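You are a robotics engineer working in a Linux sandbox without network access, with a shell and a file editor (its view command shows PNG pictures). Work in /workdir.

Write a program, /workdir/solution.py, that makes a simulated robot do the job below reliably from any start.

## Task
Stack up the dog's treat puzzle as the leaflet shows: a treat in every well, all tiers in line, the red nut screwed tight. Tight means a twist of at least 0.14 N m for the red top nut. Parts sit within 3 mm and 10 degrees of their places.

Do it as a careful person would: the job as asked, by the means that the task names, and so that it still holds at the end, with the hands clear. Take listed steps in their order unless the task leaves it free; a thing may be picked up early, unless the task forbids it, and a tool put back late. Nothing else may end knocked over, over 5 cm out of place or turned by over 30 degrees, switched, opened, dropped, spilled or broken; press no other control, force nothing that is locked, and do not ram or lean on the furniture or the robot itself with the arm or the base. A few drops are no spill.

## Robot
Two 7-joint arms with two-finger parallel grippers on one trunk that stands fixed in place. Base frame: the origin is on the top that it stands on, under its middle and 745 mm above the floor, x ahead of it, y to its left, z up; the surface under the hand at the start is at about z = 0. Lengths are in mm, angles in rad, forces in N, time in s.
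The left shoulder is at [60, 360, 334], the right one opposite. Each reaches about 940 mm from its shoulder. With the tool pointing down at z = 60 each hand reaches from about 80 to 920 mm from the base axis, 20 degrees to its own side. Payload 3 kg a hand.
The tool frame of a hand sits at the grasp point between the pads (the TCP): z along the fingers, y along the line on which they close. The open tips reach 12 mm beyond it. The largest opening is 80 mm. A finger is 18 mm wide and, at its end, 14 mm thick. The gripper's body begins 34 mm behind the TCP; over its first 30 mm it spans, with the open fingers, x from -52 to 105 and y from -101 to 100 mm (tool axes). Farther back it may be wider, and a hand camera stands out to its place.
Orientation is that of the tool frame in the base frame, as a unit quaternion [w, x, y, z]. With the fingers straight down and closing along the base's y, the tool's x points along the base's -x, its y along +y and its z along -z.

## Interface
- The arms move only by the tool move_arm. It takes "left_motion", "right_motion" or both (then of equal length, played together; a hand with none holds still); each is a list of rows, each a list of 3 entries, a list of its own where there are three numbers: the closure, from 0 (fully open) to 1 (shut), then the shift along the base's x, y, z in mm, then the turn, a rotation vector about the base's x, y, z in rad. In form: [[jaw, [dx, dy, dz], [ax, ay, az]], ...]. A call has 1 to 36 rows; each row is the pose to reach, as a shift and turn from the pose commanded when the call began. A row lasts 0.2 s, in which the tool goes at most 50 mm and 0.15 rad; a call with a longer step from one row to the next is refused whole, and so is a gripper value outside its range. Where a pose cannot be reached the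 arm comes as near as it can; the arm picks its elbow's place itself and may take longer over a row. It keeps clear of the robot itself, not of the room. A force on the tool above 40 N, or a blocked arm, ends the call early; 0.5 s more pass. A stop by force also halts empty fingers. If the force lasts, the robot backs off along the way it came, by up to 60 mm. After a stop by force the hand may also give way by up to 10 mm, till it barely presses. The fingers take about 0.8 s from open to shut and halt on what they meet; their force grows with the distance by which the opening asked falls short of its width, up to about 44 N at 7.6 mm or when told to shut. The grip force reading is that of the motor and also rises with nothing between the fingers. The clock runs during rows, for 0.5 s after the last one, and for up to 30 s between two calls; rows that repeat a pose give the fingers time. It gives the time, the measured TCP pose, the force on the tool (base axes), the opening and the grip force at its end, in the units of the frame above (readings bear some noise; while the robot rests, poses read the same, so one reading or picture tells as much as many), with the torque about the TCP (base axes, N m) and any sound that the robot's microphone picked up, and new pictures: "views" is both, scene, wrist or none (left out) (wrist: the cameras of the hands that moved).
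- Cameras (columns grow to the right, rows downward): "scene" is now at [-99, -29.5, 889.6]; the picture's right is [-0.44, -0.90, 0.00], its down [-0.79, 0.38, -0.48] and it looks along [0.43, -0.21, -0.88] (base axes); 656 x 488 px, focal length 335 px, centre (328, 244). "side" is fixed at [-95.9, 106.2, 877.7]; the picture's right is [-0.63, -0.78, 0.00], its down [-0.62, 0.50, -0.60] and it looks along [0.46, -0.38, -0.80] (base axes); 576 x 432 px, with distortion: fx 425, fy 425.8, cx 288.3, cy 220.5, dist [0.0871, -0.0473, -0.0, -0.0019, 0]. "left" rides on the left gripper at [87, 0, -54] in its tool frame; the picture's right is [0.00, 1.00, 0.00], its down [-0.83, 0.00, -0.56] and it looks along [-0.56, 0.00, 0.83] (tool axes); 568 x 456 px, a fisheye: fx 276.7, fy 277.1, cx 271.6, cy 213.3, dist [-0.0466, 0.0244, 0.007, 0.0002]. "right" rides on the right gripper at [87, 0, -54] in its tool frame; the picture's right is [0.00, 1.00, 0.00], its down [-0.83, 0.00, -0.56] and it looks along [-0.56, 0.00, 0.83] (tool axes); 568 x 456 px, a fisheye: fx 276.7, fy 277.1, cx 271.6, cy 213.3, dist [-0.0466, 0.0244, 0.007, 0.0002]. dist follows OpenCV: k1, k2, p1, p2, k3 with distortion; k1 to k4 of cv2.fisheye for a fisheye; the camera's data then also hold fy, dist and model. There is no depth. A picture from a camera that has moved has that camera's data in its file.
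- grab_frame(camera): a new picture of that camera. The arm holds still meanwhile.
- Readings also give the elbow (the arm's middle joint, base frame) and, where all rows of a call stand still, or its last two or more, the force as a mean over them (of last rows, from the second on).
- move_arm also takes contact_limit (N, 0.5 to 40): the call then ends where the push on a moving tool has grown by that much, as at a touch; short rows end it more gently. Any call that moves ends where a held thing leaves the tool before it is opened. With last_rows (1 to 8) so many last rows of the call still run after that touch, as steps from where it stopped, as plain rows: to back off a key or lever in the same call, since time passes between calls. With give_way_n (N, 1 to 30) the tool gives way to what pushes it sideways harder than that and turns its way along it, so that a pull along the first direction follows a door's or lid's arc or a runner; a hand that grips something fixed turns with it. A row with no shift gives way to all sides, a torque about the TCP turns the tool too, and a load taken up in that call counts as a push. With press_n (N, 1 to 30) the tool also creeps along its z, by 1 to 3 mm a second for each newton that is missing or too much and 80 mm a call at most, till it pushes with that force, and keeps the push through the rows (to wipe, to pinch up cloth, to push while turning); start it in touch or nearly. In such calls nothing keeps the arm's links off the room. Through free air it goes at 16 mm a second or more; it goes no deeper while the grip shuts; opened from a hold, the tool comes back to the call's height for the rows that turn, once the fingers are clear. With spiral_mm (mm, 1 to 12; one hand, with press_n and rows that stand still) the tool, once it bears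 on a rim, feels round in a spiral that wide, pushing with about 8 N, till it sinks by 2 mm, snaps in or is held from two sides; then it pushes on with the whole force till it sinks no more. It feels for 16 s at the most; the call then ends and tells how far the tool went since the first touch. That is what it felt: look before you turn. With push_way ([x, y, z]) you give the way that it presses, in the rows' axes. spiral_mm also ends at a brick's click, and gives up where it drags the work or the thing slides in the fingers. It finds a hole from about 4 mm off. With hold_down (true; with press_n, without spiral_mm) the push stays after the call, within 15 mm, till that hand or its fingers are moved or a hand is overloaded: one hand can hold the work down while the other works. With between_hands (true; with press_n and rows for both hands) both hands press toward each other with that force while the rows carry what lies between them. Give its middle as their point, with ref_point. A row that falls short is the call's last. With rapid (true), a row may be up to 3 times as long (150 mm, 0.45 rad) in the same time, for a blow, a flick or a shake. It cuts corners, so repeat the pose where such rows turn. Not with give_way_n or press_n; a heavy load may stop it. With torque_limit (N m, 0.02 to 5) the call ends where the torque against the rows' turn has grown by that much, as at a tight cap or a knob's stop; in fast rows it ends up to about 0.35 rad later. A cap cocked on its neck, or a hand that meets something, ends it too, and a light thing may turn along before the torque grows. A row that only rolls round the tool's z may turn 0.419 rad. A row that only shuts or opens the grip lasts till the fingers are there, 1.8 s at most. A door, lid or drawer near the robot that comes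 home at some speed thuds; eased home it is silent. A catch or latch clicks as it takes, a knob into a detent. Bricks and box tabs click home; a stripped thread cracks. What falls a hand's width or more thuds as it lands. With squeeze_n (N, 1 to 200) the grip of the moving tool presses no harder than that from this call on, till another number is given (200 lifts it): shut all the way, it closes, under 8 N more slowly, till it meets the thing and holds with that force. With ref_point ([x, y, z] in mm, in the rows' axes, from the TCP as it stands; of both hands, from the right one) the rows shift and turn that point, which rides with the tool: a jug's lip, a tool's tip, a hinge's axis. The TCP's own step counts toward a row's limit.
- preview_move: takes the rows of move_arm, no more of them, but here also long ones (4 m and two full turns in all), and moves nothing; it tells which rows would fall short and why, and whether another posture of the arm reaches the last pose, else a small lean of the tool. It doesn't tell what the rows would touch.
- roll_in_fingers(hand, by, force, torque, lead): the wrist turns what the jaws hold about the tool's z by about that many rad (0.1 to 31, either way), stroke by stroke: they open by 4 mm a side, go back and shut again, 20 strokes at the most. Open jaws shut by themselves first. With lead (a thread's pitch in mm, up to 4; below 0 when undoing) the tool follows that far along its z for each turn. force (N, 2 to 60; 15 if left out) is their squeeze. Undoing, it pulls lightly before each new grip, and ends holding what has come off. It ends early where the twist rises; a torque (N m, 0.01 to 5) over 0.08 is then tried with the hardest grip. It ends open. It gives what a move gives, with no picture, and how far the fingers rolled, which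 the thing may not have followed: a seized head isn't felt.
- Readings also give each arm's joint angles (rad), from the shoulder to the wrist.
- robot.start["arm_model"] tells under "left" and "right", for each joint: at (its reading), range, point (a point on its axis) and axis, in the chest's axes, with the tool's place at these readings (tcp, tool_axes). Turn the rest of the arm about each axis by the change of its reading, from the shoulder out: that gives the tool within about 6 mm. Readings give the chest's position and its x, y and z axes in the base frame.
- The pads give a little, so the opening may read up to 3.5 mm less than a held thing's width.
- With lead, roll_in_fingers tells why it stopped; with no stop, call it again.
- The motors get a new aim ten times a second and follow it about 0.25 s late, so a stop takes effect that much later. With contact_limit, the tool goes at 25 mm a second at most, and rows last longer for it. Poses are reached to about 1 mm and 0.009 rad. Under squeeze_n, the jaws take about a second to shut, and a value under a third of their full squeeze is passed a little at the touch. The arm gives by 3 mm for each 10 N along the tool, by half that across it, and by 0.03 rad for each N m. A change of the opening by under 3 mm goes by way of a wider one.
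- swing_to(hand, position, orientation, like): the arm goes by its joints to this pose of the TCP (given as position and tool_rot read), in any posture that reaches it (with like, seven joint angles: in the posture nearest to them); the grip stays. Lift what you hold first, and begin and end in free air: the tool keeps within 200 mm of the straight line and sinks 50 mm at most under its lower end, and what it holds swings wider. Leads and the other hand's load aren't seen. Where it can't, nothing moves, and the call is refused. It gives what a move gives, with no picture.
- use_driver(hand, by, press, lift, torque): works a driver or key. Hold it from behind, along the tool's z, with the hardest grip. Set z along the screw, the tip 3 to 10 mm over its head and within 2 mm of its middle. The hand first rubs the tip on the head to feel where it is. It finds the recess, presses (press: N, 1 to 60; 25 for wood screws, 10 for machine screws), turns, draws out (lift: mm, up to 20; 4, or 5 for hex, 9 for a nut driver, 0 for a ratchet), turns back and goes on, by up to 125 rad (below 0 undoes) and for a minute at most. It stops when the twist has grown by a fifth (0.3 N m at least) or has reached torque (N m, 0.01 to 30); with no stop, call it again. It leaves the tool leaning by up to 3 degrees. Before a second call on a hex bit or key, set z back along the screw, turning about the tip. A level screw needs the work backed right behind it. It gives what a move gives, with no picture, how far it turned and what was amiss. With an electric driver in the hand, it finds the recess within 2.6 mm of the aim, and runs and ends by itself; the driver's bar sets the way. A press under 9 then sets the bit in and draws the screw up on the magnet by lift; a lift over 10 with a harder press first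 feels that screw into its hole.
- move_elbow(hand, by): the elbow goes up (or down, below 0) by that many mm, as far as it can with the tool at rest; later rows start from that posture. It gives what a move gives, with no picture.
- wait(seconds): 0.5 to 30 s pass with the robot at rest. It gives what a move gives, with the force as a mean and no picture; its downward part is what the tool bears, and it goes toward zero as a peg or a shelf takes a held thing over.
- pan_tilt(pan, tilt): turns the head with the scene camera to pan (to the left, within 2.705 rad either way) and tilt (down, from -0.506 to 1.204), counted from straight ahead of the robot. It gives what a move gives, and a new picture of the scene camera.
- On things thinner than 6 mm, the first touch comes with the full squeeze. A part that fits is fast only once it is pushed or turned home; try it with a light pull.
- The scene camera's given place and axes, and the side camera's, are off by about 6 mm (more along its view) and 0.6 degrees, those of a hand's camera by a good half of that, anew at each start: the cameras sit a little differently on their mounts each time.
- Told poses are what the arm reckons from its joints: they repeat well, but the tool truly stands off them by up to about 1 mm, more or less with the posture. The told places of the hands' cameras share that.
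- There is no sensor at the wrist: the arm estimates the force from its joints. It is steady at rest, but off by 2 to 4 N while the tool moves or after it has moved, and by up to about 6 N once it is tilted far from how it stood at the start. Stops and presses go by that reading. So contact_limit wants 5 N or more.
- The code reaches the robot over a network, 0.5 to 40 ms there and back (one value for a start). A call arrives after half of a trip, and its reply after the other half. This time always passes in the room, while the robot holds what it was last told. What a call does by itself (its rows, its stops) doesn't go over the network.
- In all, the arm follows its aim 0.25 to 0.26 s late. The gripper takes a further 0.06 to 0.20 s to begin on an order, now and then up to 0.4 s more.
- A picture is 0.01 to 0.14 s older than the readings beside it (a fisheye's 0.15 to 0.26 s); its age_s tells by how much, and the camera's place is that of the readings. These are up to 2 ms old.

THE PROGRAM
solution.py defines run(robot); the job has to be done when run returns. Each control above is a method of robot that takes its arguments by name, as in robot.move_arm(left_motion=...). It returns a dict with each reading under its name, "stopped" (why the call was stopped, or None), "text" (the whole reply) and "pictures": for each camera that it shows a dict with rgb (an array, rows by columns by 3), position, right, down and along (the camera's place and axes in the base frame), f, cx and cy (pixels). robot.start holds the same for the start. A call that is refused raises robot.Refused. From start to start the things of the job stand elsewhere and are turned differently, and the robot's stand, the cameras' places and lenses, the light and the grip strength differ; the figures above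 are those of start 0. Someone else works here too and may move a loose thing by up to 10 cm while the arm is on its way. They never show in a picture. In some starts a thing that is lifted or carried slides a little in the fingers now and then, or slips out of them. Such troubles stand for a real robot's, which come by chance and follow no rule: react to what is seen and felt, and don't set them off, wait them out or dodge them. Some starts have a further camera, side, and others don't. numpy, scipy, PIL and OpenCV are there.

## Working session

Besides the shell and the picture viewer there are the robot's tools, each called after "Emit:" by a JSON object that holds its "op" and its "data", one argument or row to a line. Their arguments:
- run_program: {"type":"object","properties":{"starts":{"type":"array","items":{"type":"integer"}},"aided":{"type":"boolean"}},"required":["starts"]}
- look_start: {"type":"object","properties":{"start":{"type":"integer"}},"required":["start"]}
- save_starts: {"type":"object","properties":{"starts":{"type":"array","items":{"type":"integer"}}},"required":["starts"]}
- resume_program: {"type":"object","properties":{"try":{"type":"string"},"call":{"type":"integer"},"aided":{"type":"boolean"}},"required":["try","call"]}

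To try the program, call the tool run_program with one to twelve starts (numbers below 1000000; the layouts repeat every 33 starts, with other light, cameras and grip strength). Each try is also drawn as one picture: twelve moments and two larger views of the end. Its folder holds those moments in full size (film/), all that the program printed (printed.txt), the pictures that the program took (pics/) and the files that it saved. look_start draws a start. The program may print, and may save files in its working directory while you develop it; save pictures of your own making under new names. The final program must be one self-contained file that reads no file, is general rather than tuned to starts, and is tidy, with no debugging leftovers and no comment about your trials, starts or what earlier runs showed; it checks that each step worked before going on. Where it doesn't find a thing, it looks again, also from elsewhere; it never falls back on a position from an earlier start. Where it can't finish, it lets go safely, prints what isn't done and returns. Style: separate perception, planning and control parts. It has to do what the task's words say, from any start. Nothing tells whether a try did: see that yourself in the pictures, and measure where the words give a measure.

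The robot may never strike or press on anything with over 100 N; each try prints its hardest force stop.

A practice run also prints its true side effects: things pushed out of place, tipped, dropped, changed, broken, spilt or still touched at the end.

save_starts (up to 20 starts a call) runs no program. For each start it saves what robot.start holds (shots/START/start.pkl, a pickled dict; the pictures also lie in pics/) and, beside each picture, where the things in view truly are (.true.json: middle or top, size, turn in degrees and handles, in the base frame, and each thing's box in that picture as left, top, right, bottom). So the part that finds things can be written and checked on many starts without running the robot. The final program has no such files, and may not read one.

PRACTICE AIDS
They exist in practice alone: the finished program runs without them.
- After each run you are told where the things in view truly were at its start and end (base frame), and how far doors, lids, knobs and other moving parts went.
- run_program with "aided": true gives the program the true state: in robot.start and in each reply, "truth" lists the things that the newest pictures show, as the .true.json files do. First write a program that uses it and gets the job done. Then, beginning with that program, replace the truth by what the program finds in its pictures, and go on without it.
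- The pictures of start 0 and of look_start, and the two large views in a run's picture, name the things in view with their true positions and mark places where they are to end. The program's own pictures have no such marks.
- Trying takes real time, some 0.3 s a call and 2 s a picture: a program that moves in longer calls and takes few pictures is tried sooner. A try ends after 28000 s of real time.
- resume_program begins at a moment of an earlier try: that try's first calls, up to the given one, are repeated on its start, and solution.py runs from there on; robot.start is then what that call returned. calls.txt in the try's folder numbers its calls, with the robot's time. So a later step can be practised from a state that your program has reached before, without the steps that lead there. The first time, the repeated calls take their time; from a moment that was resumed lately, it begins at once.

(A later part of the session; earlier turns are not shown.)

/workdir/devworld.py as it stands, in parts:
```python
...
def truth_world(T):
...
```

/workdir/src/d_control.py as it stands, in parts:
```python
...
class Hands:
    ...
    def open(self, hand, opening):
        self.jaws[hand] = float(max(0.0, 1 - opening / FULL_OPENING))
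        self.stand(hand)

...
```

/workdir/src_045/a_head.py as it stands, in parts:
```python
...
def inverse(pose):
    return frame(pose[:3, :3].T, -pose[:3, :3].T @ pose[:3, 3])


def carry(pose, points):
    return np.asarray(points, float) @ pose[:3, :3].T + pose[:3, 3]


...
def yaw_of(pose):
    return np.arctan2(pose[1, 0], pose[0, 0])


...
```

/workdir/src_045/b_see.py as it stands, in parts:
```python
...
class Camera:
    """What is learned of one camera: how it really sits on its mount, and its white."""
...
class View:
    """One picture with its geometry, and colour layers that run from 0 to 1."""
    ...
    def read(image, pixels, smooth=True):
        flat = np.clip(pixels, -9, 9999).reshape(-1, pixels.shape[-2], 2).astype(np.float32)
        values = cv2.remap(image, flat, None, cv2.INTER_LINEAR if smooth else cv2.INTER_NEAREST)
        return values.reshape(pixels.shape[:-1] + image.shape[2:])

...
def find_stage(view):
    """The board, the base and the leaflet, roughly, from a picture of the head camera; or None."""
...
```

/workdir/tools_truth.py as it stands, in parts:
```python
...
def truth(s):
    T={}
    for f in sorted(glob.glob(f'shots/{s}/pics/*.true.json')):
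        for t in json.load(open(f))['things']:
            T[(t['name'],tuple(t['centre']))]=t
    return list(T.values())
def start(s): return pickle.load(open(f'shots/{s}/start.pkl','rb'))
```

```bash
cd /workdir; sed -n 290,420p src/b_see.py; cat y13.py; cat tools_truth.py; cat devworld.py
```

```text
            weight = view.read(view.clear if masks is None else masks[k], pixels, smooth=False)
            weight = weight * (300 / np.linalg.norm(points - view.pose[:3, 3], axis=-1)) ** 3
            total, weights = total + weight * view.layer(layer, pixels), weights + weight
        return (total / weights).astype(np.float32)

    def match(self, image, zones, reach, yaws):
        """For each cell the best score of a pattern over the yaws, and that yaw. zones gives
        (weight, mask) pairs for points in the pattern's frame."""
        offsets = np.arange(-(reach // self.step), reach // self.step + 1) * self.step
        xs, ys = np.meshgrid(offsets, offsets)
        scores = []
        for yaw in yaws:
            local = np.stack([xs, ys, 0 * xs], -1) @ about_z(yaw)
            kernel = sum(weight * mask / mask.sum() for weight, mask in zones(local))
            scores.append(cv2.filter2D(image, -1, kernel.astype(np.float32), borderType=cv2.BORDER_CONSTANT))
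        return np.max(scores, 0), np.asarray(yaws)[np.argmax(scores, 0)]

    def peaks(self, match, least, count=1):
        """(score, level pose at z = 0) of the best matches."""
        score, yaw = match
        cells = np.argwhere((score == maximum_filter(score, int(22 / self.step) | 1)) & (score > least))
        cells = sorted(map(tuple, cells), key=lambda cell: -score[cell])[:count]
        return [(score[cell], level(*self.points[cell], yaw[cell])) for cell in cells]

    def find(self, image, shape, ring, least, count=1, allowed=True):
        """Where an image is high inside a shape's outline and low in a ring round it."""
        def zones(local):
            outside = shape.outside(local)
            return (1, outside < -1), (-1, (outside > 4) & (outside < 4 + ring))

        reach = np.hypot(shape.half, shape.half_across) + shape.radius + ring + 4
        turns = int(np.clip(shape.half / 1.7, 1, 60))
        score, yaw = self.match(image, zones, reach, np.arange(turns) * np.pi / turns)
        return self.peaks((score * allowed, yaw), least, count)


def find_stage(view):
    """The board, the base and the leaflet, roughly, from a picture of the head camera; or None."""
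    view.balance()
    eye, axis = view.pose[:3, 3], view.pose[:3, 2]
    plan = Plan(eye + axis * min(eye[2] / max(-axis[2], 0.1), 1100), 750, 5)

    def laid(layer):
        return plan.lay([view], layer, BOARD.height)

    found = plan.find(laid("pale") - 1.5 * laid("wood"), BOARD, 22, 0.8)
    if not found:
        return None
    board = shift(z=BOARD.height) @ found[0][1]
    view.balance(board)
    off_board = BOARD.outside(carry(inverse(board), plan.points))
    bases = plan.find(plan.lay([view], "dark", BOARD.height + 15), PLATE, 20, 0.4, allowed=off_board < -45)

    def lower_edge(local):
        x, y = np.abs(local[..., 0]) - LEAFLET_WIDTH / 2, local[..., 1]
        return ((1, (x < -5) & (y > 4) & (y < 40)), (-1, (x < 0) & (y < -2) & (y > -20)),
                *[(-0.5, (x > 12) & (x < 40) & (np.abs(y - 2) < 14) & (local[..., 0] * side > 0)) for side in (1, -1)])

    paper = (plan.lay([view], "pale", 0.0) - plan.lay([view], "wood", 0.0)) * (off_board > 4)
    facing = np.arctan2(axis[1], axis[0]) - np.pi / 2
    edges = plan.match(paper, lower_edge, 260, facing + np.radians(np.arange(-100, 101, 2)))
    leaflets = [(score + 2 * printed(view, pose), pose) for score, pose in plan.peaks(edges, 1.0, 60)]
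    if not bases or not leaflets:
        return None
    return World(board, shift(z=BOARD.height) @ bases[0][1], max(leaflets, key=lambda pair: pair[0])[1])


def printed(view, leaflet):
    """How much of the sheet's face is covered with print, if the leaflet stands at this pose."""
    patch = np.mgrid[-45:46:6, -35:36:6, :1].reshape(3, -1).T
    middles = np.mgrid[-150:151:100, -100:61:80, :1].reshape(3, -1).T
    points = carry(leaflet @ SHEET_PLACE, middles[:, None] + patch)
    light = view.layer("light", view.project(points))
    return ramp(np.median(np.abs(np.diff(light)), axis=1), 0.01, 0.05).mean()


def settle_stage(world, views):
    """Fits the board, the base and the leaflet in the hands' pictures, and with them how the
    cameras sit. Returns whether the base was found."""
    for view in views:
        view.balance(world.board)
    board, base, leaflet = board_body(world.board), base_body(world.base), leaflet_body(world.leaflet)
    fit([board, base, leaflet], views, (30, 22, 15, 10, 7))
    world.board, world.base, world.leaflet = board.pose, base.pose, leaflet.pose
    find_parts(world, views, ("teal", "orange", "purple", "yellow"))
    parts = [part_body(part.kind, part.pose, spread_of(part.pose)) for part in world.parts]
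    fit([board, base, *parts], views, (7, 5, 4, 3, 2, 2), cameras=True)
    fit([leaflet], views)
    for view in views:
        view.mask_hand()
    world.board, world.base, world.leaflet, world.parts = board.pose, base.pose, leaflet.pose, []
    return base.quality > 0.3


def spread_of(pose):
    return LYING if slope_of(pose) < 0.02 else (30, 30, 3, 0.1, 0.1, 0.5)


def open_ground(world, view, kind):
    """A mask of the pixels in which a loose part of this kind may show."""
    strip = Prism(LEAFLET_WIDTH / 14, 0, 1, half_across=SHEET.half_across)
    sheet = [(strip, world.leaflet @ SHEET_PLACE @ shift(k * LEAFLET_WIDTH / 7)) for k in range(-3, 4)]
    alike = [(part.shape, part.pose) for part in world.parts if {part.kind, kind} <= {"treat", "orange"}]
    return view.without(sheet + alike).clear


def lowered(world, shape, pose):
    """The pose moved up or down till the part rests on the board or the table."""
    skin = carry(pose, shape.skin(3))
    return shift(z=-(skin[:, 2] - world.ground(skin)).min()) @ pose


def leaning_body(world, kind, guess, downhill, angle):
    shape = SHAPES[kind]
    axes = np.stack([np.cross(UP, downhill), -downhill, UP], 1)
    pose = frame(turn(axes[:, 0] * angle) @ about_z(yaw_of(guess)), guess[:3, 3])
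    spread = (30, 30, 3, 0.1, 0.1, 0.5) if shape.half else (30, 30, 1, 0.08, 0.03, 0.5)
    return part_body(kind, lowered(world, shape, pose), spread, axes)


MARKS = {TIER: (1, WELLS), COVER: (1, WELLS), NUT: (-1, NUT.underside), TREAT: (1, ())}


def marks_agree(shape, pose, views):
    """Above 0 if the pictures show the dark marks on the face that has them at this pose, below 0 if
    on the other face. The marks are a tier's wells, the cover's paw prints and the nut's hole."""
    marked_side, marks = MARKS[shape]
    vote = 0.0
    for view, (x, radius) in product(views, marks):
        facing = unit(carry(inverse(pose), view.pose[:3, 3]) - (x, 0, 0))[2]
        radii = (0.2 * radius, 0.5 * radius, 0.8 * radius, radius + 4.5)
import sys,time,pickle,numpy as np
S=sys.argv[1]
for f in (S+'/a_head.py',S+'/c_plan.py','devworld.py'): exec(compile(open(f).read(),f,'exec'))
from tools_truth import truth,start
np.set_printoptions(precision=1,suppress=True,linewidth=200)
for s in (26,27,29,0,4):
    st=start(s); w=truth_world(truth(s)); P=Planner(st,w)
    q={h:np.array(st[h+'_joint angles']) for h in HANDS}
    for h in HANDS:
        o=other_hand(h); arm=P.arms[h]; B=hand_boxes(80); wide=P.obstacles(h,idle=q[o],swinging=True)
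        out=[]
        for name,p in (('start',q[h]),('parked',PARKED[h])):
            T,L=arm.chain(p); d=cdist(L[3:,:3],wide.tall[:,:3])-wide.tall[:,3]-L[3:,3:]
            k=d.min(1).argmin()
            out.append(f'{name} room {wide.room(T,B):.0f} links {wide.room_for_links(L):.0f} ball {k+3} vs {wide.tall[d[k].argmin()]}')
        print(s,h,*out,'route',P.route(h,q[h],PARKED[h],B,q[o]) is not None)
import json,glob,pickle
def truth(s):
    T={}
    for f in sorted(glob.glob(f'shots/{s}/pics/*.true.json')):
        for t in json.load(open(f))['things']:
            T[(t['name'],tuple(t['centre']))]=t
    return list(T.values())
def start(s): return pickle.load(open(f'shots/{s}/start.pkl','rb'))
# builds a World from a truth list (development only)
def kind_of(t):
    n=t['name']
    for k in ('treat','teal','orange','purple','yellow','red'):
        if k in n.split(): return k
def truth_world(T):
    g=lambda n:[t for t in T if t['name']==n][0]
    b=g('white toy board'); board=level(*b['centre'][:2],10,np.radians(b['yaw']))
    b=g('puzzle base'); base=level(*b['centre'][:2],10,np.radians(b['yaw']))
    b=g('puzzle leaflet'); leaf=level(*b['centre'][:2],0,np.radians(b['yaw']))@shift(y=-96.5)
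    w=World(board,base,leaf)
    for t in T:
        k=kind_of(t)
        if not k: continue
        sh=SHAPES[k]; c=np.array(t['centre'],float); tl=np.radians(t['tilt']); yw=np.radians(t['yaw'])
        if t['tilt']<2: P=level(c[0],c[1],float(w.ground(c,2))+sh.height/2 if c[2]<45 else c[2],yw)
        else:
            best=None
            for a in np.arange(0,2*np.pi,.05):
                R=turn(tl*np.array([np.cos(a),np.sin(a),0])); R=R@about_z(yw); R=about_z(yw-yaw_of(R))@R
                Q=frame(R,c); pts=carry(Q,sh.skin(3)); e=pts[:,2]-w.ground(pts)
                sc=abs(e.min())+abs(pts[:,2].min()-t['foot_top_z'][0])*.5
                if best is None or sc<best[0]: best=(sc,Q)
            P=best[1]
        w.parts.append(Part(k,P))
    return w
```

```bash
cd /workdir; sed -n 1,330p src/d_control.py
```

```text
# ======================================================================================
# Control
# ======================================================================================

class Setback(Exception):
    """A step went wrong in a way that another try may mend."""


class DeadEnd(Exception):
    """The job cannot be taken any further."""


class Hands:
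    """The robot's controls and readings, in terms of poses."""
    ROW_TIME = 0.2

    def __init__(self, robot):
        self.robot, self.readings = robot, dict(robot.start)
        self.cameras = {name: Camera() for name in ("scene", *HANDS)}
        self.jaws = dict.fromkeys(HANDS, 0.0)

    def call(self, control, **arguments):
        reply = getattr(self.robot, control)(**arguments)
        self.readings.update(reply)
        return reply

    def tool(self, hand):
        w, x, y, z = self.readings[f"{hand}_tool_rot"]
        return frame(Rotation.from_quat((x, y, z, w)).as_matrix(), self.readings[f"{hand}_position"])

    def posture(self, hand):
        return np.array(self.readings[f"{hand}_joint angles"])

    def opening(self, hand):
        return self.readings[f"{hand}_opening"]

    def play(self, hand, steps, **options):
        """Plays rows of (shift, turn). Returns whether they ran to their end."""
        rows = [[self.jaws[hand], list(map(float, way)), list(map(float, turning))] for way, turning in steps]
        return not self.call("move_arm", **{f"{hand}_motion": rows}, **options)["stopped"]

    def move(self, hand, goal, speed=120.0, **options):
        """Goes straight to a pose. Returns whether it got there."""
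        start = self.tool(hand)
        way, turning = (goal - start)[:3, 3], turn_between(start, goal)
        count = int(min(max(np.linalg.norm(way) / (speed * self.ROW_TIME), np.linalg.norm(turning) / 0.12), 35)) + 1
        self.play(hand, [(way * k / count, turning * k / count) for k in range(1, count + 1)], **options)
        return np.linalg.norm((goal - self.tool(hand))[:3, 3]) < 3.5

    def stand(self, hand, rows=1, **options):
        return self.play(hand, [(np.zeros(3), np.zeros(3))] * rows, **options)

    def open(self, hand, opening):
        self.jaws[hand] = float(max(0.0, 1 - opening / FULL_OPENING))
        self.stand(hand)

    def shut(self, hand, squeeze):
        self.jaws[hand] = 1.0
        self.stand(hand, 2, squeeze_n=squeeze)

    def swing(self, hand, tool, posture):
        x, y, z, w = Rotation.from_matrix(tool[:3, :3]).as_quat().tolist()
        reply = self.call("swing_to", hand=hand, position=tool[:3, 3].tolist(), orientation=[w, x, y, z],
                          like=posture.tolist())
        return not reply["stopped"]

    def picture(self, hand):
        self.call("wait", seconds=0.5)
        picture = self.call("grab_frame", camera=hand)["pictures"][hand]
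        return View(picture, self.cameras[hand], self.tool(hand), self.opening(hand))

    def head_pictures(self):
        """The head camera's first picture, then others from a sweep of the head."""
        yield View(self.robot.start["pictures"]["scene"], self.cameras["scene"])
        for pan, tilt in ((-0.5, 1.0), (0.0, 1.0), (-1.0, 1.0), (0.5, 1.0), (1.0, 1.0)):
            yield View(self.call("pan_tilt", pan=pan, tilt=tilt)["pictures"]["scene"], self.cameras["scene"])


class Job:
    """Works through the leaflet, and checks each step before the next."""
    TRIES, MENDS = 30, 4
    TOUCH, SLACK_GRIP = 9.0, 8.0  # N
    TIGHT = 0.22  # N m
    CENTRED, DOWN = 1.6, 4.5
    IN_LINE, TWISTED = np.radians((1.2, 1.8))
    OVERVIEWS = {"right": ((230, -20), (110, -170), (40, 0)), "left": ((-40, -120), (-10, 20), (-230, -20))}

    def __init__(self, robot):
        self.hands, self.setbacks = Hands(robot), (Setback, robot.Refused)
        self.world = self.planner = None
        self.busy = "left"
        self.steps, self.flaws = leaflet_steps(), []
        self.placed = None  # the load that was let go at its seat and is yet to be checked
        self.doubted = None  # the part that does not lie as was thought, and is yet to be looked for
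        self.seatings = {}  # for each part on the stack, how it was held and its step
        self.stalls = 0  # swings in a row that did not get to their goal
        self.mends, self.tight = 0, False

    def work(self):
        self.survey()
        while self.steps:
            self.placed, self.mends = None, 0
            self.planner.banned.clear()
            self.persist(self.advance, self.steps[0])
            self.steps.pop(0)

    def persist(self, action, *arguments):
        """Repeats an action till it tells that it is done."""
        for _ in range(self.TRIES):
            try:
                if action(*arguments):
                    return
            except self.setbacks as setback:
                print(f"Trying again: {setback}")
        raise DeadEnd("no try succeeded")

    def advance(self, step):
        """Makes one move toward a step. Returns whether the step is done."""
        load = self.world.load
        if self.placed:
            return self.check_treat(step) and self.check_line() if step.kind == "treat" else self.check_on_post(step)
        if load is None:
            self.fetch(step)
        elif load.part.kind == step.kind and load.square:
            self.seat(step)
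        else:
            self.lay_down(step)
        return False

    def finish(self):
        """Lays down what is still held, takes the hands away, and tells what is left to do."""
        try:
            if self.planner:
                self.persist(self.clear_away)
        except DeadEnd:
            print("The hands could not be taken away.")
            if self.world.load:
                self.set_down_here()
        undone = self.flaws + [f"the {TITLES[step.kind]} is not in its place" for step in self.steps]
        print("Not done: " + "; ".join(undone) if undone else "The puzzle is stacked and its nut is tight.")

    def clear_away(self):
        if self.world.load:
            self.lay_down()
            return False
        for hand in (self.busy, other_hand(self.busy)):
            self.park(hand)
        return True

    # ---- getting about ----

    def park(self, hand):
        if np.abs(self.hands.posture(hand) - PARKED[hand]).max() > 0.25:
            self.swing(hand, PARKED[hand])

    def travel(self, hand, posture):
        self.park(other_hand(hand))
        self.busy = hand
        self.swing(hand, posture)

    def swing(self, hand, goal):
        hands, planner, load = self.hands, self.planner, self.world.load
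        arm, idle, boxes = planner.arms[hand], hands.posture(other_hand(hand)), hand_boxes(hands.opening(hand))
        loaded = load is not None and load.hand == hand
        if loaded:
            boxes = np.vstack([boxes, load_boxes(load.part.shape, load.in_hand)])
        obstacles, route, refused = planner.obstacles(hand, idle=idle, swinging=True), [], []
        for _ in range(12):
            start = hands.posture(hand)
            if not route or route[0][0] and not planner.swing_is_free(arm, start, route[0][1], boxes, obstacles, 10):
                route = planner.route(hand, start, goal, boxes, idle, refused)
            if route is None:
                break
            swinging, posture = route.pop(0)
            tool = arm.chain(posture)[0]
            try:
                arrived = hands.swing(hand, tool, posture) if swinging else hands.move(hand, tool, speed=180)
            except hands.robot.Refused:
                route, refused = [], refused + [(start, posture)]
                continue
            if loaded:
                self.check_hold()
            if not arrived:
                break
            if not route:
                self.stalls = 0
                return
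        planner.banned.append((hand, arm.chain(goal)[0]))
        self.stalls += 1
        if loaded and self.stalls > 2:
            self.set_down_nearby(planner.place_nearby(hand, hands.posture(hand), boxes, idle))
        raise Setback(f"the {hand} arm finds no way to its goal")

    # ---- looking ----

    def look_at(self, hand, point, distance, sides, pitches=STEEP_VIEWS):
        """A picture of a point from another side than those used so far; a list of one view or none."""
        for _ in range(3):
            reach = self.planner.viewpoint(hand, point, distance, sides, pitches)
            if reach is None:
                break
            try:
                self.travel(hand, reach.posture)
            except Setback:
                continue
            sides.append(yaw_of(reach.poses[0]) + np.pi)
            return [self.hands.picture(hand)]
        return []

    def look_with_either(self, *how):
        return self.look_at(self.busy, *how) or self.look_at(other_hand(self.busy), *how)

    def survey(self):
        for head_view in self.hands.head_pictures():
            world = find_stage(head_view)
            if world is None:
                continue
            self.world, self.planner = world, Planner(self.hands.robot.start, world)
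            views = []
            for hand, spots in self.OVERVIEWS.items():
                sides = []
                for x, y in spots:
                    views += self.look_at(hand, carry(world.board, (x, y, 0)), 310, sides)
                sides = []
                for _ in range(2):
                    views += self.look_at(hand, world.base[:3, 3] + UP * BOSS_TOP, 215, sides, SLANT_VIEWS)
            if settle_stage(world, views):
                find_parts(world, views)
                return
        raise DeadEnd("the board with the puzzle's base was not found")

    def search(self, kind, near):
        """Looks over the table, outward from a pose. Returns whether one more part of a kind turned up."""
        world, lacking = self.world, self.world.lacking(kind)
        spots = [world.board @ shift(x, y) for x in (-300, -100, 100, 300) for y in (-170, 60)]
        spots = [at_height(near, BOARD.height)] + sorted(spots, key=lambda spot: apart(spot, near))
        sides, views = deque(maxlen=2), deque(maxlen=4)
        for spot in spots * 2:
            for view in self.look_with_either(spot[:3, 3], 260, sides):
                views.append(view)
                follow_parts(world, view)
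                find_parts(world, views)
            if world.lacking(kind) < lacking:
                self.study(world.loose(kind)[-1])
            if world.lacking(kind) < lacking:
                return True
        return False

    def study(self, part):
        """Finds a part anew in pictures from three sides, which tell how it lies if it has tumbled."""
        sides, views = [], part.views[:1]
        for pitches in (STEEP_VIEWS, SLANT_VIEWS, SLANT_VIEWS):
            views += self.look_with_either(part.pose[:3, 3], 200, sides, pitches)
        self.world.parts.remove(part)
        find_parts(self.world, views)

    def sights(self, seat):
        """Ever more pictures of a place on the stack: from where the hand is, then from other sides."""
        views, sides = [], [yaw_of(self.hands.tool(self.busy)) + np.pi]
        for _ in range(3):
            if views:
                new = self.look_at(self.busy, seat[:3, 3], 170, sides, (0, 17))
            else:
                new = [self.hands.picture(self.busy)]
            views += [view.without(self.world.post()) for view in new]
            yield views

    def look_with_load(self):
        """Refits the load from a new picture, which is returned with the load masked out."""
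        load = self.world.load
        view = self.hands.picture(load.hand)
        self.check_hold()
        follow_load(load, view)
        return view.without([(load.part.shape, view.tool @ load.in_hand)])

    # ---- picking ----

    def fetch(self, step):
        """Takes up a part for a step, or does what has to be done before that."""
        world, planner, doubted, self.doubted = self.world, self.planner, self.doubted, None
        if doubted in world.parts:
            self.study(doubted)
        if doubted and world.lacking(doubted.kind):
            self.search(doubted.kind, doubted.pose)
        if not world.loose(step.kind) and not self.search(step.kind, world.base):
            raise DeadEnd(f"no {TITLES[step.kind]} is to be seen")
        parts = world.loose(step.kind)
        pick = planner.pick(step, self.busy)
        if pick is None:
            for part in parts:
                stroke = planner.drag(part, self.busy)
                if stroke:
                    self.drag(part, stroke)
                    return
            pick = planner.clearing_pick(parts, self.busy)
        if pick is None:
            self.strike_off(parts[0])
            planner.banned.clear()
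            self.mends += 1
            raise (DeadEnd if self.mends > self.MENDS else Setback)(f"the {TITLES[step.kind]} cannot be gripped")
        self.take(pick)

    def strike_off(self, part):
        """Forgets where a part is, so that it will be looked for."""
        if part in self.world.parts:
            self.world.parts.remove(part)
        self.placed, self.doubted = None, part

    def take(self, pick):
        """Grips a part and lifts it, unless a close look calls for another plan."""
        hands, world, part, grip, hand = self.hands, self.world, pick.part, pick.grip, pick.reach.hand
        self.travel(hand, pick.reach.posture)
        hands.open(hand, grip.opening)
        views, lacking = [], world.lacking(part.kind)
        for distance, options in ((24.0, {}), (0.0, {"contact_limit": self.TOUCH})):
            before, top, view = part.pose, pick.reach.poses[0], hands.picture(hand)
            follow_parts(world, view, part)
            views += sights_of(world, part, [view])
            pinpoint(part, views)
            if part not in world.parts or not self.planner.adjust(pick, before):
                hands.move(hand, top)
                if world.lacking(part.kind) > lacking or part in world.parts and tilt_of(part.pose) > 0.05:
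                    self.planner.banned.append((hand, grip.tool))
                    self.doubted = part
                return
            if not hands.move(hand, grip.off(distance), **options):
                hands.move(hand, top)
                self.planner.banned.append((hand, grip.tool))
```

```bash
cd /workdir; cat > y14.py <<'E'
import sys,time,pickle,numpy as np
S=sys.argv[1]
for f in (S+'/a_head.py',S+'/b_see.py',S+'/c_plan.py','devworld.py'): exec(compile(open(f).read(),f,'exec'))
from tools_truth import truth,start
np.set_printoptions(precision=1,suppress=True,linewidth=200)
for s in range(33):
    st=start(s); w0=truth_world(truth(s))
    w=find_stage(View(st['pictures']['scene'],Camera()))
    if w is None: print(s,'none'); continue
    print(s,'board yaw',round(np.degrees(yaw_of(w.board))),'true',round(np.degrees(yaw_of(w0.board))),'leaflet in board',carry(inverse(w.board),w.leaflet[:3,3]),'true',carry(inverse(w0.board),w0.leaflet[:3,3]), 'leaf yaw rel', round(np.degrees(yaw_of(inverse(w0.board)@w0.leaflet))), 'board', w0.board[:2,3], flush=True)
E
python3 y14.py src; grep -n "class World" -A75 src/a_head.py
```

```text
0 board yaw 135 true -45 leaflet in board [ -70.7 -183.8  -10. ] true [ 59.4 182.1 -10. ] leaf yaw rel 0 board [ 400. -223.]
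1 board yaw 135 true -45 leaflet in board [-102.5 -187.4  -10. ] true [ 88.8 182.1 -10. ] leaf yaw rel -1 board [ 400. -223.]
2 board yaw 135 true -45 leaflet in board [ -56.6 -183.8  -10. ] true [ 49.5 177.9 -10. ] leaf yaw rel 0 board [ 400. -223.]
3 board yaw 135 true -45 leaflet in board [ -56.6 -183.8  -10. ] true [ 53.  182.8 -10. ] leaf yaw rel 0 board [ 400. -223.]
4 board yaw 135 true -45 leaflet in board [ -53.  -180.3  -10. ] true [ 49.5 177.9 -10. ] leaf yaw rel 0 board [ 400. -223.]
5 board yaw 135 true -45 leaflet in board [ -63.6 -183.8  -10. ] true [ 49.5 177.9 -10. ] leaf yaw rel 0 board [ 400. -223.]
6 board yaw 135 true -45 leaflet in board [ -56.6 -183.8  -10. ] true [ 49.5 177.9 -10. ] leaf yaw rel 0 board [ 400. -223.]
7 board yaw 135 true -45 leaflet in board [ -77.8 -183.8  -10. ] true [ 76.2 180.  -10. ] leaf yaw rel 2 board [ 400. -223.]
8 board yaw 135 true -45 leaflet in board [ -67.2 -187.4  -10. ] true [ 60.1 187.  -10. ] leaf yaw rel 0 board [ 400. -223.]
9 board yaw 135 true -45 leaflet in board [ -60.1 -187.4  -10. ] true [ 49.5 177.9 -10. ] leaf yaw rel 0 board [ 400. -223.]
10 board yaw 135 true -45 leaflet in board [ -49.5 -183.8  -10. ] true [ 47.8 177.9 -10. ] leaf yaw rel -1 board [ 400. -223.]
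11 board yaw 135 true -45 leaflet in board [ -49.5 -183.8  -10. ] true [ 49.5 177.9 -10. ] leaf yaw rel 0 board [ 400. -223.]
12 board yaw 135 true -45 leaflet in board [ -49.5 -183.8  -10. ] true [ 49.5 177.9 -10. ] leaf yaw rel 0 board [ 400. -223.]
13 board yaw 135 true -45 leaflet in board [ -63.6 -183.8  -10. ] true [ 49.5 177.9 -10. ] leaf yaw rel 0 board [ 400. -223.]
14 board yaw 135 true -45 leaflet in board [ -56.6 -183.8  -10. ] true [ 49.5 177.9 -10. ] leaf yaw rel 0 board [ 400. -223.]
15 board yaw 135 true -45 leaflet in board [ -49.5 -183.8  -10. ] true [ 49.5 177.9 -10. ] leaf yaw rel 0 board [ 400. -223.]
16 board yaw 135 true -45 leaflet in board [ -60.1 -180.3  -10. ] true [ 49.5 177.9 -10. ] leaf yaw rel 0 board [ 400. -223.]
17 board yaw 135 true -45 leaflet in board [ -56.6 -183.8  -10. ] true [ 49.5 177.9 -10. ] leaf yaw rel 0 board [ 400. -223.]
18 board yaw 135 true -45 leaflet in board [ -63.6 -183.8  -10. ] true [ 49.5 177.9 -10. ] leaf yaw rel 0 board [ 400. -223.]
19 board yaw 135 true -45 leaflet in board [ -91.9 -183.8  -10. ] true [ 86.7 180.  -10. ] leaf yaw rel -1 board [ 400. -223.]
20 board yaw 135 true -45 leaflet in board [ -49.5 -183.8  -10. ] true [ 49.5 177.9 -10. ] leaf yaw rel 0 board [ 400. -223.]
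21 board yaw 135 true -45 leaflet in board [ -53.  -180.3  -10. ] true [ 49.5 177.9 -10. ] leaf yaw rel 0 board [ 400. -223.]
22 board yaw 135 true -45 leaflet in board [ -63.6 -183.8  -10. ] true [ 55.  178.6 -10. ] leaf yaw rel 2 board [ 400. -223.]
23 board yaw 135 true -45 leaflet in board [ -56.6 -183.8  -10. ] true [ 50.2 178.6 -10. ] leaf yaw rel 0 board [ 364. -187.]
24 board yaw 135 true -45 leaflet in board [ -63.6 -183.8  -10. ] true [ 49.5 177.9 -10. ] leaf yaw rel 0 board [ 400. -223.]
25 board yaw 135 true -45 leaflet in board [ -49.5 -183.8  -10. ] true [ 49.5 177.9 -10. ] leaf yaw rel 0 board [ 400. -223.]
26 board yaw 135 true -45 leaflet in board [ -63.6 -183.8  -10. ] true [ 58.2 180.  -10. ] leaf yaw rel -2 board [ 400. -223.]
27 board yaw 135 true -45 leaflet in board [ -67.2 -180.3  -10. ] true [ 49.5 177.9 -10. ] leaf yaw rel 0 board [ 400. -223.]
28 board yaw 135 true -45 leaflet in board [ -81.3 -187.4  -10. ] true [ 75.2 183.5 -10. ] leaf yaw rel 1 board [ 400. -223.]
29 board yaw 135 true -45 leaflet in board [ -74.2 -180.3  -10. ] true [ 65.5 180.  -10. ] leaf yaw rel -1 board [ 329. -293.]
30 board yaw 135 true -45 leaflet in board [ -70.7 -183.8  -10. ] true [ 59.6 180.  -10. ] leaf yaw rel -2 board [ 400. -223.]
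31 board yaw 135 true -45 leaflet in board [ -49.5 -183.8  -10. ] true [ 49.5 177.9 -10. ] leaf yaw rel 0 board [ 400. -223.]
32 board yaw 135 true -45 leaflet in board [ -46.  -180.3  -10. ] true [ 49.5 177.9 -10. ] leaf yaw rel 0 board [ 400. -223.]
236:class World:
237-    """What is known of the things on the table."""
238-    board: np.ndarray
239-    base: np.ndarray
240-    leaflet: np.ndarray
241-    parts: list = field(default_factory=list)
242-    load: Load = None
243-
244-    def lacking(self, kind):
245-        """How many parts of a kind are not accounted for."""
246-        known = self.parts + ([self.load.part] if self.load else [])
247-        return sum(step.kind == kind for step in leaflet_steps()) - sum(part.kind == kind for part in known)
248-
249-    def off_board(self, points):
250-        """How far points lie outside the board's outline; below 0 over it."""
251-        return BOARD.outside(carry(inverse(self.board), points))
252-
253-    def ground(self, points, margin=0.0):
254-        return np.where(self.off_board(points) < margin, BOARD.height, 0.0)
255-
256-    def support(self, points):
257-        """The height at which a small part would rest: on the ground, the base, a slab or in a well."""
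258-        heights = self.ground(points)
259-        for shape, pose in self.solids():
260-            if shape.half:
261-                local = carry(inverse(pose), points)
262-                off_well = np.hypot(np.abs(local[..., 0]) - WELL_X, local[..., 1])
263-                top = pose[2, 3] + shape.height / 2 - WELL_DEPTH * (off_well < 12) * (shape in (TIER, BOSS))
264-                heights = np.maximum(heights, top * (shape.outside(local) < 0))
265-        return heights
266-
267-    def top_slab(self):
268-        """The uppermost tier or cover on the base, or None."""
269-        slabs = [part for part in self.parts if part.seated and part.shape.half]
270-        return max(slabs, key=lambda part: part.pose[2, 3], default=None)
271-
272-    def twist(self):
273-        """How far the uppermost slab is out of line with the base."""
274-        slab = self.top_slab()
275-        return wrap(yaw_of(slab.pose) - yaw_of(self.base), np.pi) if slab else 0.0
276-
277-    def seat(self, step):
278-        return self.base @ level(0, 0, step.z, self.twist() if step.x else 0.0) @ shift(step.x)
279-
280-    def move_base(self, pose):
281-        for part in self.parts:
282-            if part.seated:
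283-                part.pose = pose @ inverse(self.base) @ part.pose
284-        self.base = pose
285-
286-    def solids(self):
287-        """(prism, pose) of the base's pieces and of the parts."""
288-        return [(shape, self.base @ place) for shape, place in BASE] + [(part.shape, part.pose) for part in self.parts]
289-
290-    def post(self):
291-        return self.solids()[2:4]
292-
293-    def occluders(self, part, eye):
294-        """The solids beside a part that may hide it from an eye, or be taken for it."""
295-        rims = carry(part.pose, part.shape.rims(12))
296-        rays = rims + unit(eye - rims) * np.arange(6, 150, 6)[:, None, None]
297-        found = []
298-        for shape, pose in self.solids():
299-            local = carry(inverse(pose), rays)
300-            between = ((shape.outside(local) < 3) & (np.abs(local[..., 2]) < shape.height / 2)).any()
301-            confusing = (shape is TREAT or not part.shape.half) and pose[2, 3] + shape.height / 2 > rims[:, 2].min() + 3
302-            if (between or confusing) and shape.outside(carry(inverse(pose), part.pose[:3, 3])) > 0:
303-                found.append((shape, pose))
304-        return found
305-
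306-    def off_base(self, part):
307-        """How far a part's middle lies outside the base's outline."""
308-        return PLATE.outside(carry(inverse(self.base), part.pose[:3, 3]))
309-
310-    def loose(self, kind=None):
311-        return [part for part in self.parts if not part.seated and kind in (None, part.kind)]
```

```bash
cd /workdir; sed -n 330,622p src/d_control.py; ls -d tries/* 2>/dev/null | tail -3; ls
```

```text
                self.planner.banned.append((hand, grip.tool))
                raise Setback(f"the hand could not get down to the {TITLES[part.kind]}")
        in_hand = grip.in_hand.copy()
        in_hand[[0, 2], 3] = (inverse(hands.tool(hand)) @ part.pose)[[0, 2], 3]
        self.grip(Load(hand, part, in_hand, pick.to_seat))
        hands.move(hand, pick.reach.poses[0])
        self.check_hold()

    def grip(self, load):
        self.hands.shut(load.hand, HANDLING[load.part.shape].squeeze)
        self.world.parts.remove(load.part)
        self.world.load, self.placed, load.part.seated, load.part.views = load, None, False, []

    def check_hold(self):
        """A load that has slipped out over its seat is looked for there first."""
        hands, load = self.hands, self.world.load
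        if abs(hands.opening(load.hand) + 1 - 2 * load.part.shape.radius) < 4:
            return
        load.square = False
        hands.call("wait", seconds=1.5)
        if hands.opening(load.hand) > 9:
            return
        load.part.pose, self.world.load = hands.tool(load.hand) @ load.in_hand, None
        hands.open(load.hand, 30)
        step = self.steps[0]
        if load.part.kind == step.kind and apart(load.part.pose, self.world.seat(step)) < 25:
            self.note_placed(load, step)
        else:
            self.strike_off(load.part)
        raise Setback(f"the {TITLES[load.part.kind]} is not between the fingers")

    def stroke(self, stroke, force, look):
        """Draws the fingertips along with a light push, once a look has told how to shift the touch.
        Returns whether they felt something under them."""
        hands, hand = self.hands, stroke.reach.hand
        self.travel(hand, stroke.reach.posture)
        hands.open(hand, stroke.opening)
        touch = look(hands.picture(hand)) @ stroke.reach.poses[-1]
        hands.move(hand, raised(touch, 5))
        hands.move(hand, raised(touch, -6), speed=8, contact_limit=5)
        felt = hands.tool(hand)[2, 3] > touch[2, 3] - 4
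        if felt:
            push = {"press_n": force, "push_way": [0, 0, -1]}
            hands.stand(hand, 4, **push)
            hands.move(hand, shift(*stroke.way) @ hands.tool(hand), speed=5 + np.linalg.norm(stroke.way) / 3, **push)
        hands.move(hand, raised(hands.tool(hand), HOVER))
        return felt

    def drag(self, part, stroke):
        """Draws a part out of a place where it cannot be gripped."""
        def look(view):
            before = part.pose
            follow_parts(self.world, view, part)
            if part not in self.world.parts or apart(before, part.pose) > 10:
                raise Setback(f"the {TITLES[part.kind]} is not where it was")
            return shift(*(part.pose - before)[:3, 3])

        self.stroke(stroke, 8 if part.shape.half else 4, look)
        part.pose, part.views = shift(*stroke.way) @ part.pose, []
        follow_parts(self.world, self.hands.picture(stroke.reach.hand), part)

    # ---- laying down ----

    def let_go(self):
        load, self.world.load = self.world.load, None
        self.hands.open(load.hand, 2 * load.part.shape.radius + 10)
        return load

    def lay_down(self, step=None):
        """Puts the load on a free spot of the board, from which a step can be done if one is given."""
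        hands, load, hand, part = self.hands, self.world.load, self.world.load.hand, self.world.load.part
        self.look_with_load()
        reach = step and step.kind == part.kind and self.planner.laying(hand, part, load.in_hand, step)
        reach = reach or self.planner.laying(hand, part, load.in_hand)
        if reach is None:
            self.planner.banned.clear()
            raise Setback(f"there is no room to lay down the {TITLES[part.kind]}")
        self.travel(hand, reach.posture)
        follow_parts(self.world, self.look_with_load())
        if not self.planner.still_free(reach, load):
            return
        touch, *arc = reach.poses[1:]
        hands.move(hand, raised(touch, 12))
        hands.move(hand, touch, contact_limit=6)
        for pose in arc:
            hands.move(hand, pose, speed=40, squeeze_n=self.SLACK_GRIP)
        self.check_hold()
        held = hands.tool(hand) @ self.let_go().in_hand
        part.pose = level(*held[:2, 3], BOARD.height + part.shape.height / 2, yaw_of(held))
        self.world.parts.append(part)
        if tilt_of(held) > 0.5:
            self.doubted = part
        hands.move(hand, raised(reach.poses[-1], 45))

    def set_down_nearby(self, top):
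        """Frees a hand that cannot swing with its load, if there is a pose to lower that from."""
        if top is not None and self.hands.move(self.world.load.hand, top):
            self.set_down_here()

    def set_down_here(self):
        """The last resort: lowers the load onto whatever is under it."""
        load = self.world.load
        top = self.hands.tool(load.hand)
        self.hands.move(load.hand, at_height(top, FINGER_REACH + 2), contact_limit=6)
        load.part.pose = self.hands.tool(load.hand) @ self.let_go().in_hand
        self.strike_off(load.part)
        self.hands.move(load.hand, top)

    # ---- placing ----

    def way_to_seat(self, load, step, near=None):
        reach = self.planner.placing(load.hand, load.part, step, load.in_hand, near) if load.square else None
        if reach is None:
            load.square = False
            raise Setback(f"the {TITLES[step.kind]} needs another grip")
        return reach

    def note_placed(self, load, step):
        load.part.pose, load.part.seated, load.square = self.world.seat(step), True, True
        self.world.parts.append(load.part)
        self.placed, self.seatings[load.part] = load, (load, step)

    def seat(self, step):
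        """Brings the load to its place on the stack."""
        hands, world, load, hand = self.hands, self.world, self.world.load, self.world.load.hand
        reach = self.way_to_seat(load, step)
        self.travel(hand, self.planner.lookout(reach, load.part) if load.part.shape.half else reach.posture)
        before, view = world.base, self.look_with_load()
        if not follow_stack(world, [view]):
            self.planner.banned.append((hand, reach.poses[0]))
            raise Setback("the stack is not to be seen")
        if apart(before, world.base) > 15:
            return
        top, tool = self.way_to_seat(load, step, near=reach.poses[0]).poses
        if load.part.shape is TREAT:
            self.fill_well(step, tool, view)
            return
        hands.move(hand, top)
        self.check_hold()
        self.put_on_post(step, top, tool)

    def fill_well(self, step, tool, view):
        hands, world, load, hand = self.hands, self.world, self.world.load, self.world.load.hand
        hands.move(hand, raised(tool, 16))
        well = fit_well([view.without(world.post()) for view in (view, self.look_with_load())], world.seat(step))
        tool = self.way_to_seat(load, step, near=tool).poses[-1]
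        tool = shift(*(well - tool @ load.in_hand)[:2, 3]) @ tool
        hands.move(hand, raised(tool, 10))
        inside = hands.move(hand, tool, contact_limit=7)
        self.check_hold()
        if inside:
            self.note_placed(self.let_go(), step)
        hands.move(hand, raised(tool, HOVER))
        if not inside:
            load.square = False
            raise Setback("the treat did not go into its well")

    def put_on_post(self, step, top, tool):
        hands, load, hand = self.hands, self.world.load, self.world.load.hand
        try:
            if load.part.shape is NUT:
                self.screw_on(hand, tool)
            else:
                self.slide_down(step, tool)
            self.note_placed(self.let_go(), step)
        finally:
            hands.move(hand, at_height(hands.tool(hand), max(top[2, 3] + 20, tool[2, 3] + 70)))

    def slide_down(self, step, tool):
        """Slides a tier or the cover down the post. Where it catches, it pivots between the pads:
        the hand then feels for the hole, and turns it level and into line again."""
        hands, load, hand = self.hands, self.world.load, self.world.load.hand
        for _ in range(4):
            hands.move(hand, at_height(hands.tool(hand), tool[2, 3] - 1.5), contact_limit=14)
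            self.check_hold()
            if hands.tool(hand)[2, 3] < tool[2, 3] + 2.5:
                return
            hands.stand(hand, 3, press_n=8, spiral_mm=5)
            self.look_with_load()
            tool = self.way_to_seat(load, step, near=tool).poses[-1]
            off_seat = ((hands.tool(hand) - tool) @ load.in_hand)[:3, 3]
            hands.move(hand, shift(*off_seat + UP) @ tool)
        load.square = False
        raise Setback(f"the {TITLES[load.part.kind]} did not slide down the post")

    def screw_on(self, hand, tool):
        """Sets the nut on the stud and turns it till the twist has twice risen to its mark."""
        hands = self.hands
        hands.move(hand, at_height(hands.tool(hand), tool[2, 3]), contact_limit=7)
        hands.stand(hand, 3, press_n=6, spiral_mm=4)
        self.check_hold()
        stops = 0
        for _ in range(12):
            reply = hands.call("roll_in_fingers", hand=hand, by=6.0, force=15, torque=self.TIGHT, lead=NUT_PITCH)
            rose = "torque" in (reply["stopped"] or "")
            stops = stops + 1 if rose and (not stops or reply["fingers rolled"] < 1.5) else int(rose)
            self.tight = stops == 2
            if self.tight or reply["stopped"] and not rose:
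                return
            hands.move(hand, at_height(hands.tool(hand), tool[2, 3] + 1))

    # ---- checking ----

    def may_mend(self, flaw):
        """Whether a flaw is worth another try. If not, it is noted, and the job goes on."""
        self.mends += 1
        if self.mends > self.MENDS:
            self.flaws.append(flaw)
        return self.mends <= self.MENDS

    def check_treat(self, step):
        """Whether the treat lies flat in the middle of its well. If not, makes a move to mend that."""
        world, part = self.world, self.placed.part
        for views in self.sights(part.pose):
            follow_stack(world, views)
            well = fit_well(views, world.seat(step))
            found = fit_treat_in_well(views, well)
            if found is not None and (apart(found, well) < 0.8 * self.CENTRED or len(views) > 1):
                break
        if found is not None and apart(found, well) < self.CENTRED:
            return True
        if found is None:
            body = examine(world, "treat", well, views)
            if body.quality > 0.4 and tilt_of(body.pose) > 1:
                part.pose, part.views, part.seated, self.placed = body.pose, views, False, None
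                raise Setback("the treat stands on its side in the well")
        if not self.may_mend("a treat does not lie flat in the middle of its well"):
            return True
        stroke = self.planner.nudge(well, well if found is None else found, self.busy)
        felt = stroke is None or self.stroke(stroke, 4, lambda view: fit_well([view], well) @ inverse(well))
        if not felt and found is None:
            self.strike_off(part)
            raise Setback("the treat is not in its well")
        return False

    def check_on_post(self, step):
        """Whether a slab or the nut sits as it should. If not, makes a move to mend that."""
        hands, load, part, seat = self.hands, self.placed, self.placed.part, self.world.seat(step)
        for views in self.sights(seat):
            found = fit_on_post(part.kind, views, seat)
            if found is not None:
                top_up = marks_agree(part.shape, found, views) >= 0 or part.shape is NUT and self.tight
                fast = abs(turn_between(seat, found)[2]) < self.IN_LINE if part.shape.half else self.tight
                if top_up and fast and found[2, 3] < seat[2, 3] + self.DOWN:
                    part.pose = at_height(found, seat[2, 3])
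                    return True
        if found is None:
            self.strike_off(part)
            raise Setback(f"the {TITLES[part.kind]} is not on the post")
        if not self.may_mend(f"the {TITLES[part.kind]} does not sit as it should"):
            return True
        top, tool = self.turn_into_line(load, step, found)
        if top_up:
            self.put_on_post(step, top, tool)
        else:
            load.in_hand, load.square = turned_over(load.in_hand), False
            hands.move(load.hand, top)
        return False

    def check_line(self):
        """Whether the tier that took a treat has stayed in line. If not, turns it back."""
        if abs(self.world.twist()) < self.TWISTED or not self.may_mend("a tier is out of line"):
            return True
        treat, (load, step) = self.placed, self.seatings[self.world.top_slab()]
        top, _ = self.turn_into_line(load, step, load.part.pose)
        self.note_placed(self.let_go(), step)
        self.placed = treat
        self.hands.move(load.hand, top)
        return False

    def turn_into_line(self, load, step, found):
        """Grips a part on the post as it was held before, and turns it to its seat. Returns the way down to that."""
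        hands, hand, reach = self.hands, load.hand, self.way_to_seat(load, step)
        top, tool = reach.poses
        amiss = found @ inverse(self.world.seat(step))
        self.travel(hand, reach.posture)
        hands.open(hand, 2 * load.part.shape.radius + 20)
        hands.move(hand, amiss @ top)
        if not hands.move(hand, amiss @ tool, contact_limit=self.TOUCH):
            hands.move(hand, amiss @ top)
            raise Setback(f"the hand could not get down to the {TITLES[step.kind]}")
        self.grip(load)
        hands.move(hand, at_height(tool, hands.tool(hand)[2, 3]))
        return top, tool


def run(robot):
    job = Job(robot)
    try:
        job.work()
    except Exception as trouble:
        print(f"Giving up: {trouble}")
    job.finish()
__pycache__
a_self.py
a_self2.py
all.txt
build.sh
cam.py
collect.py
colstat.py
crop.py
cur.py
d1.py
d2.py
d3.py
dbgplan.py
devlog.py
devsee.py
devworld.py
e.py
ed.py
exp1.py
exp2.py
exp3.py
exp4.py
exp5.py
exp6.py
exp7.py
exp8.py
exp_self.py
final.py
geo1.py
geo2.py
kin0.py
kin1.py
lg.py
lib0.py
lib1.py
mont.py
noroute.pkl
ovl.py
p0.txt
p1.txt
pall.sh
pics
plantest.py
pp.sh
rp.py
runs
shots
showlog.py
sl.py
slips.py
smp.py
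solution.py
src
src_023
src_026
src_028
src_029
src_032
src_035
src_045
start0
swings.pkl
swings2.pkl
t_cal.py
t_collect.py
t_drop.py
t_ev.py
t_flip.py
t_map.py
t_marks.py
t_nut.py
t_ovl.py
t_route.py
t_slab.py
t_stage.py
t_survey.py
t_treat.py
tools_truth.py
v
why.py
y1.py
y10.py
y11.py
y12.py
y13.py
y14.py
y2.py
y3.py
y4.py
y5.py
y6.py
y7.py
y8.py
y9.py
z.py
z10.py
z11.py
z12.py
z13.py
z14.py
z15.py
z16.py
z17.py
z2.py
z3.py
z4.py
z5.py
z6.py
z7.py
z8.py
z9.py
```

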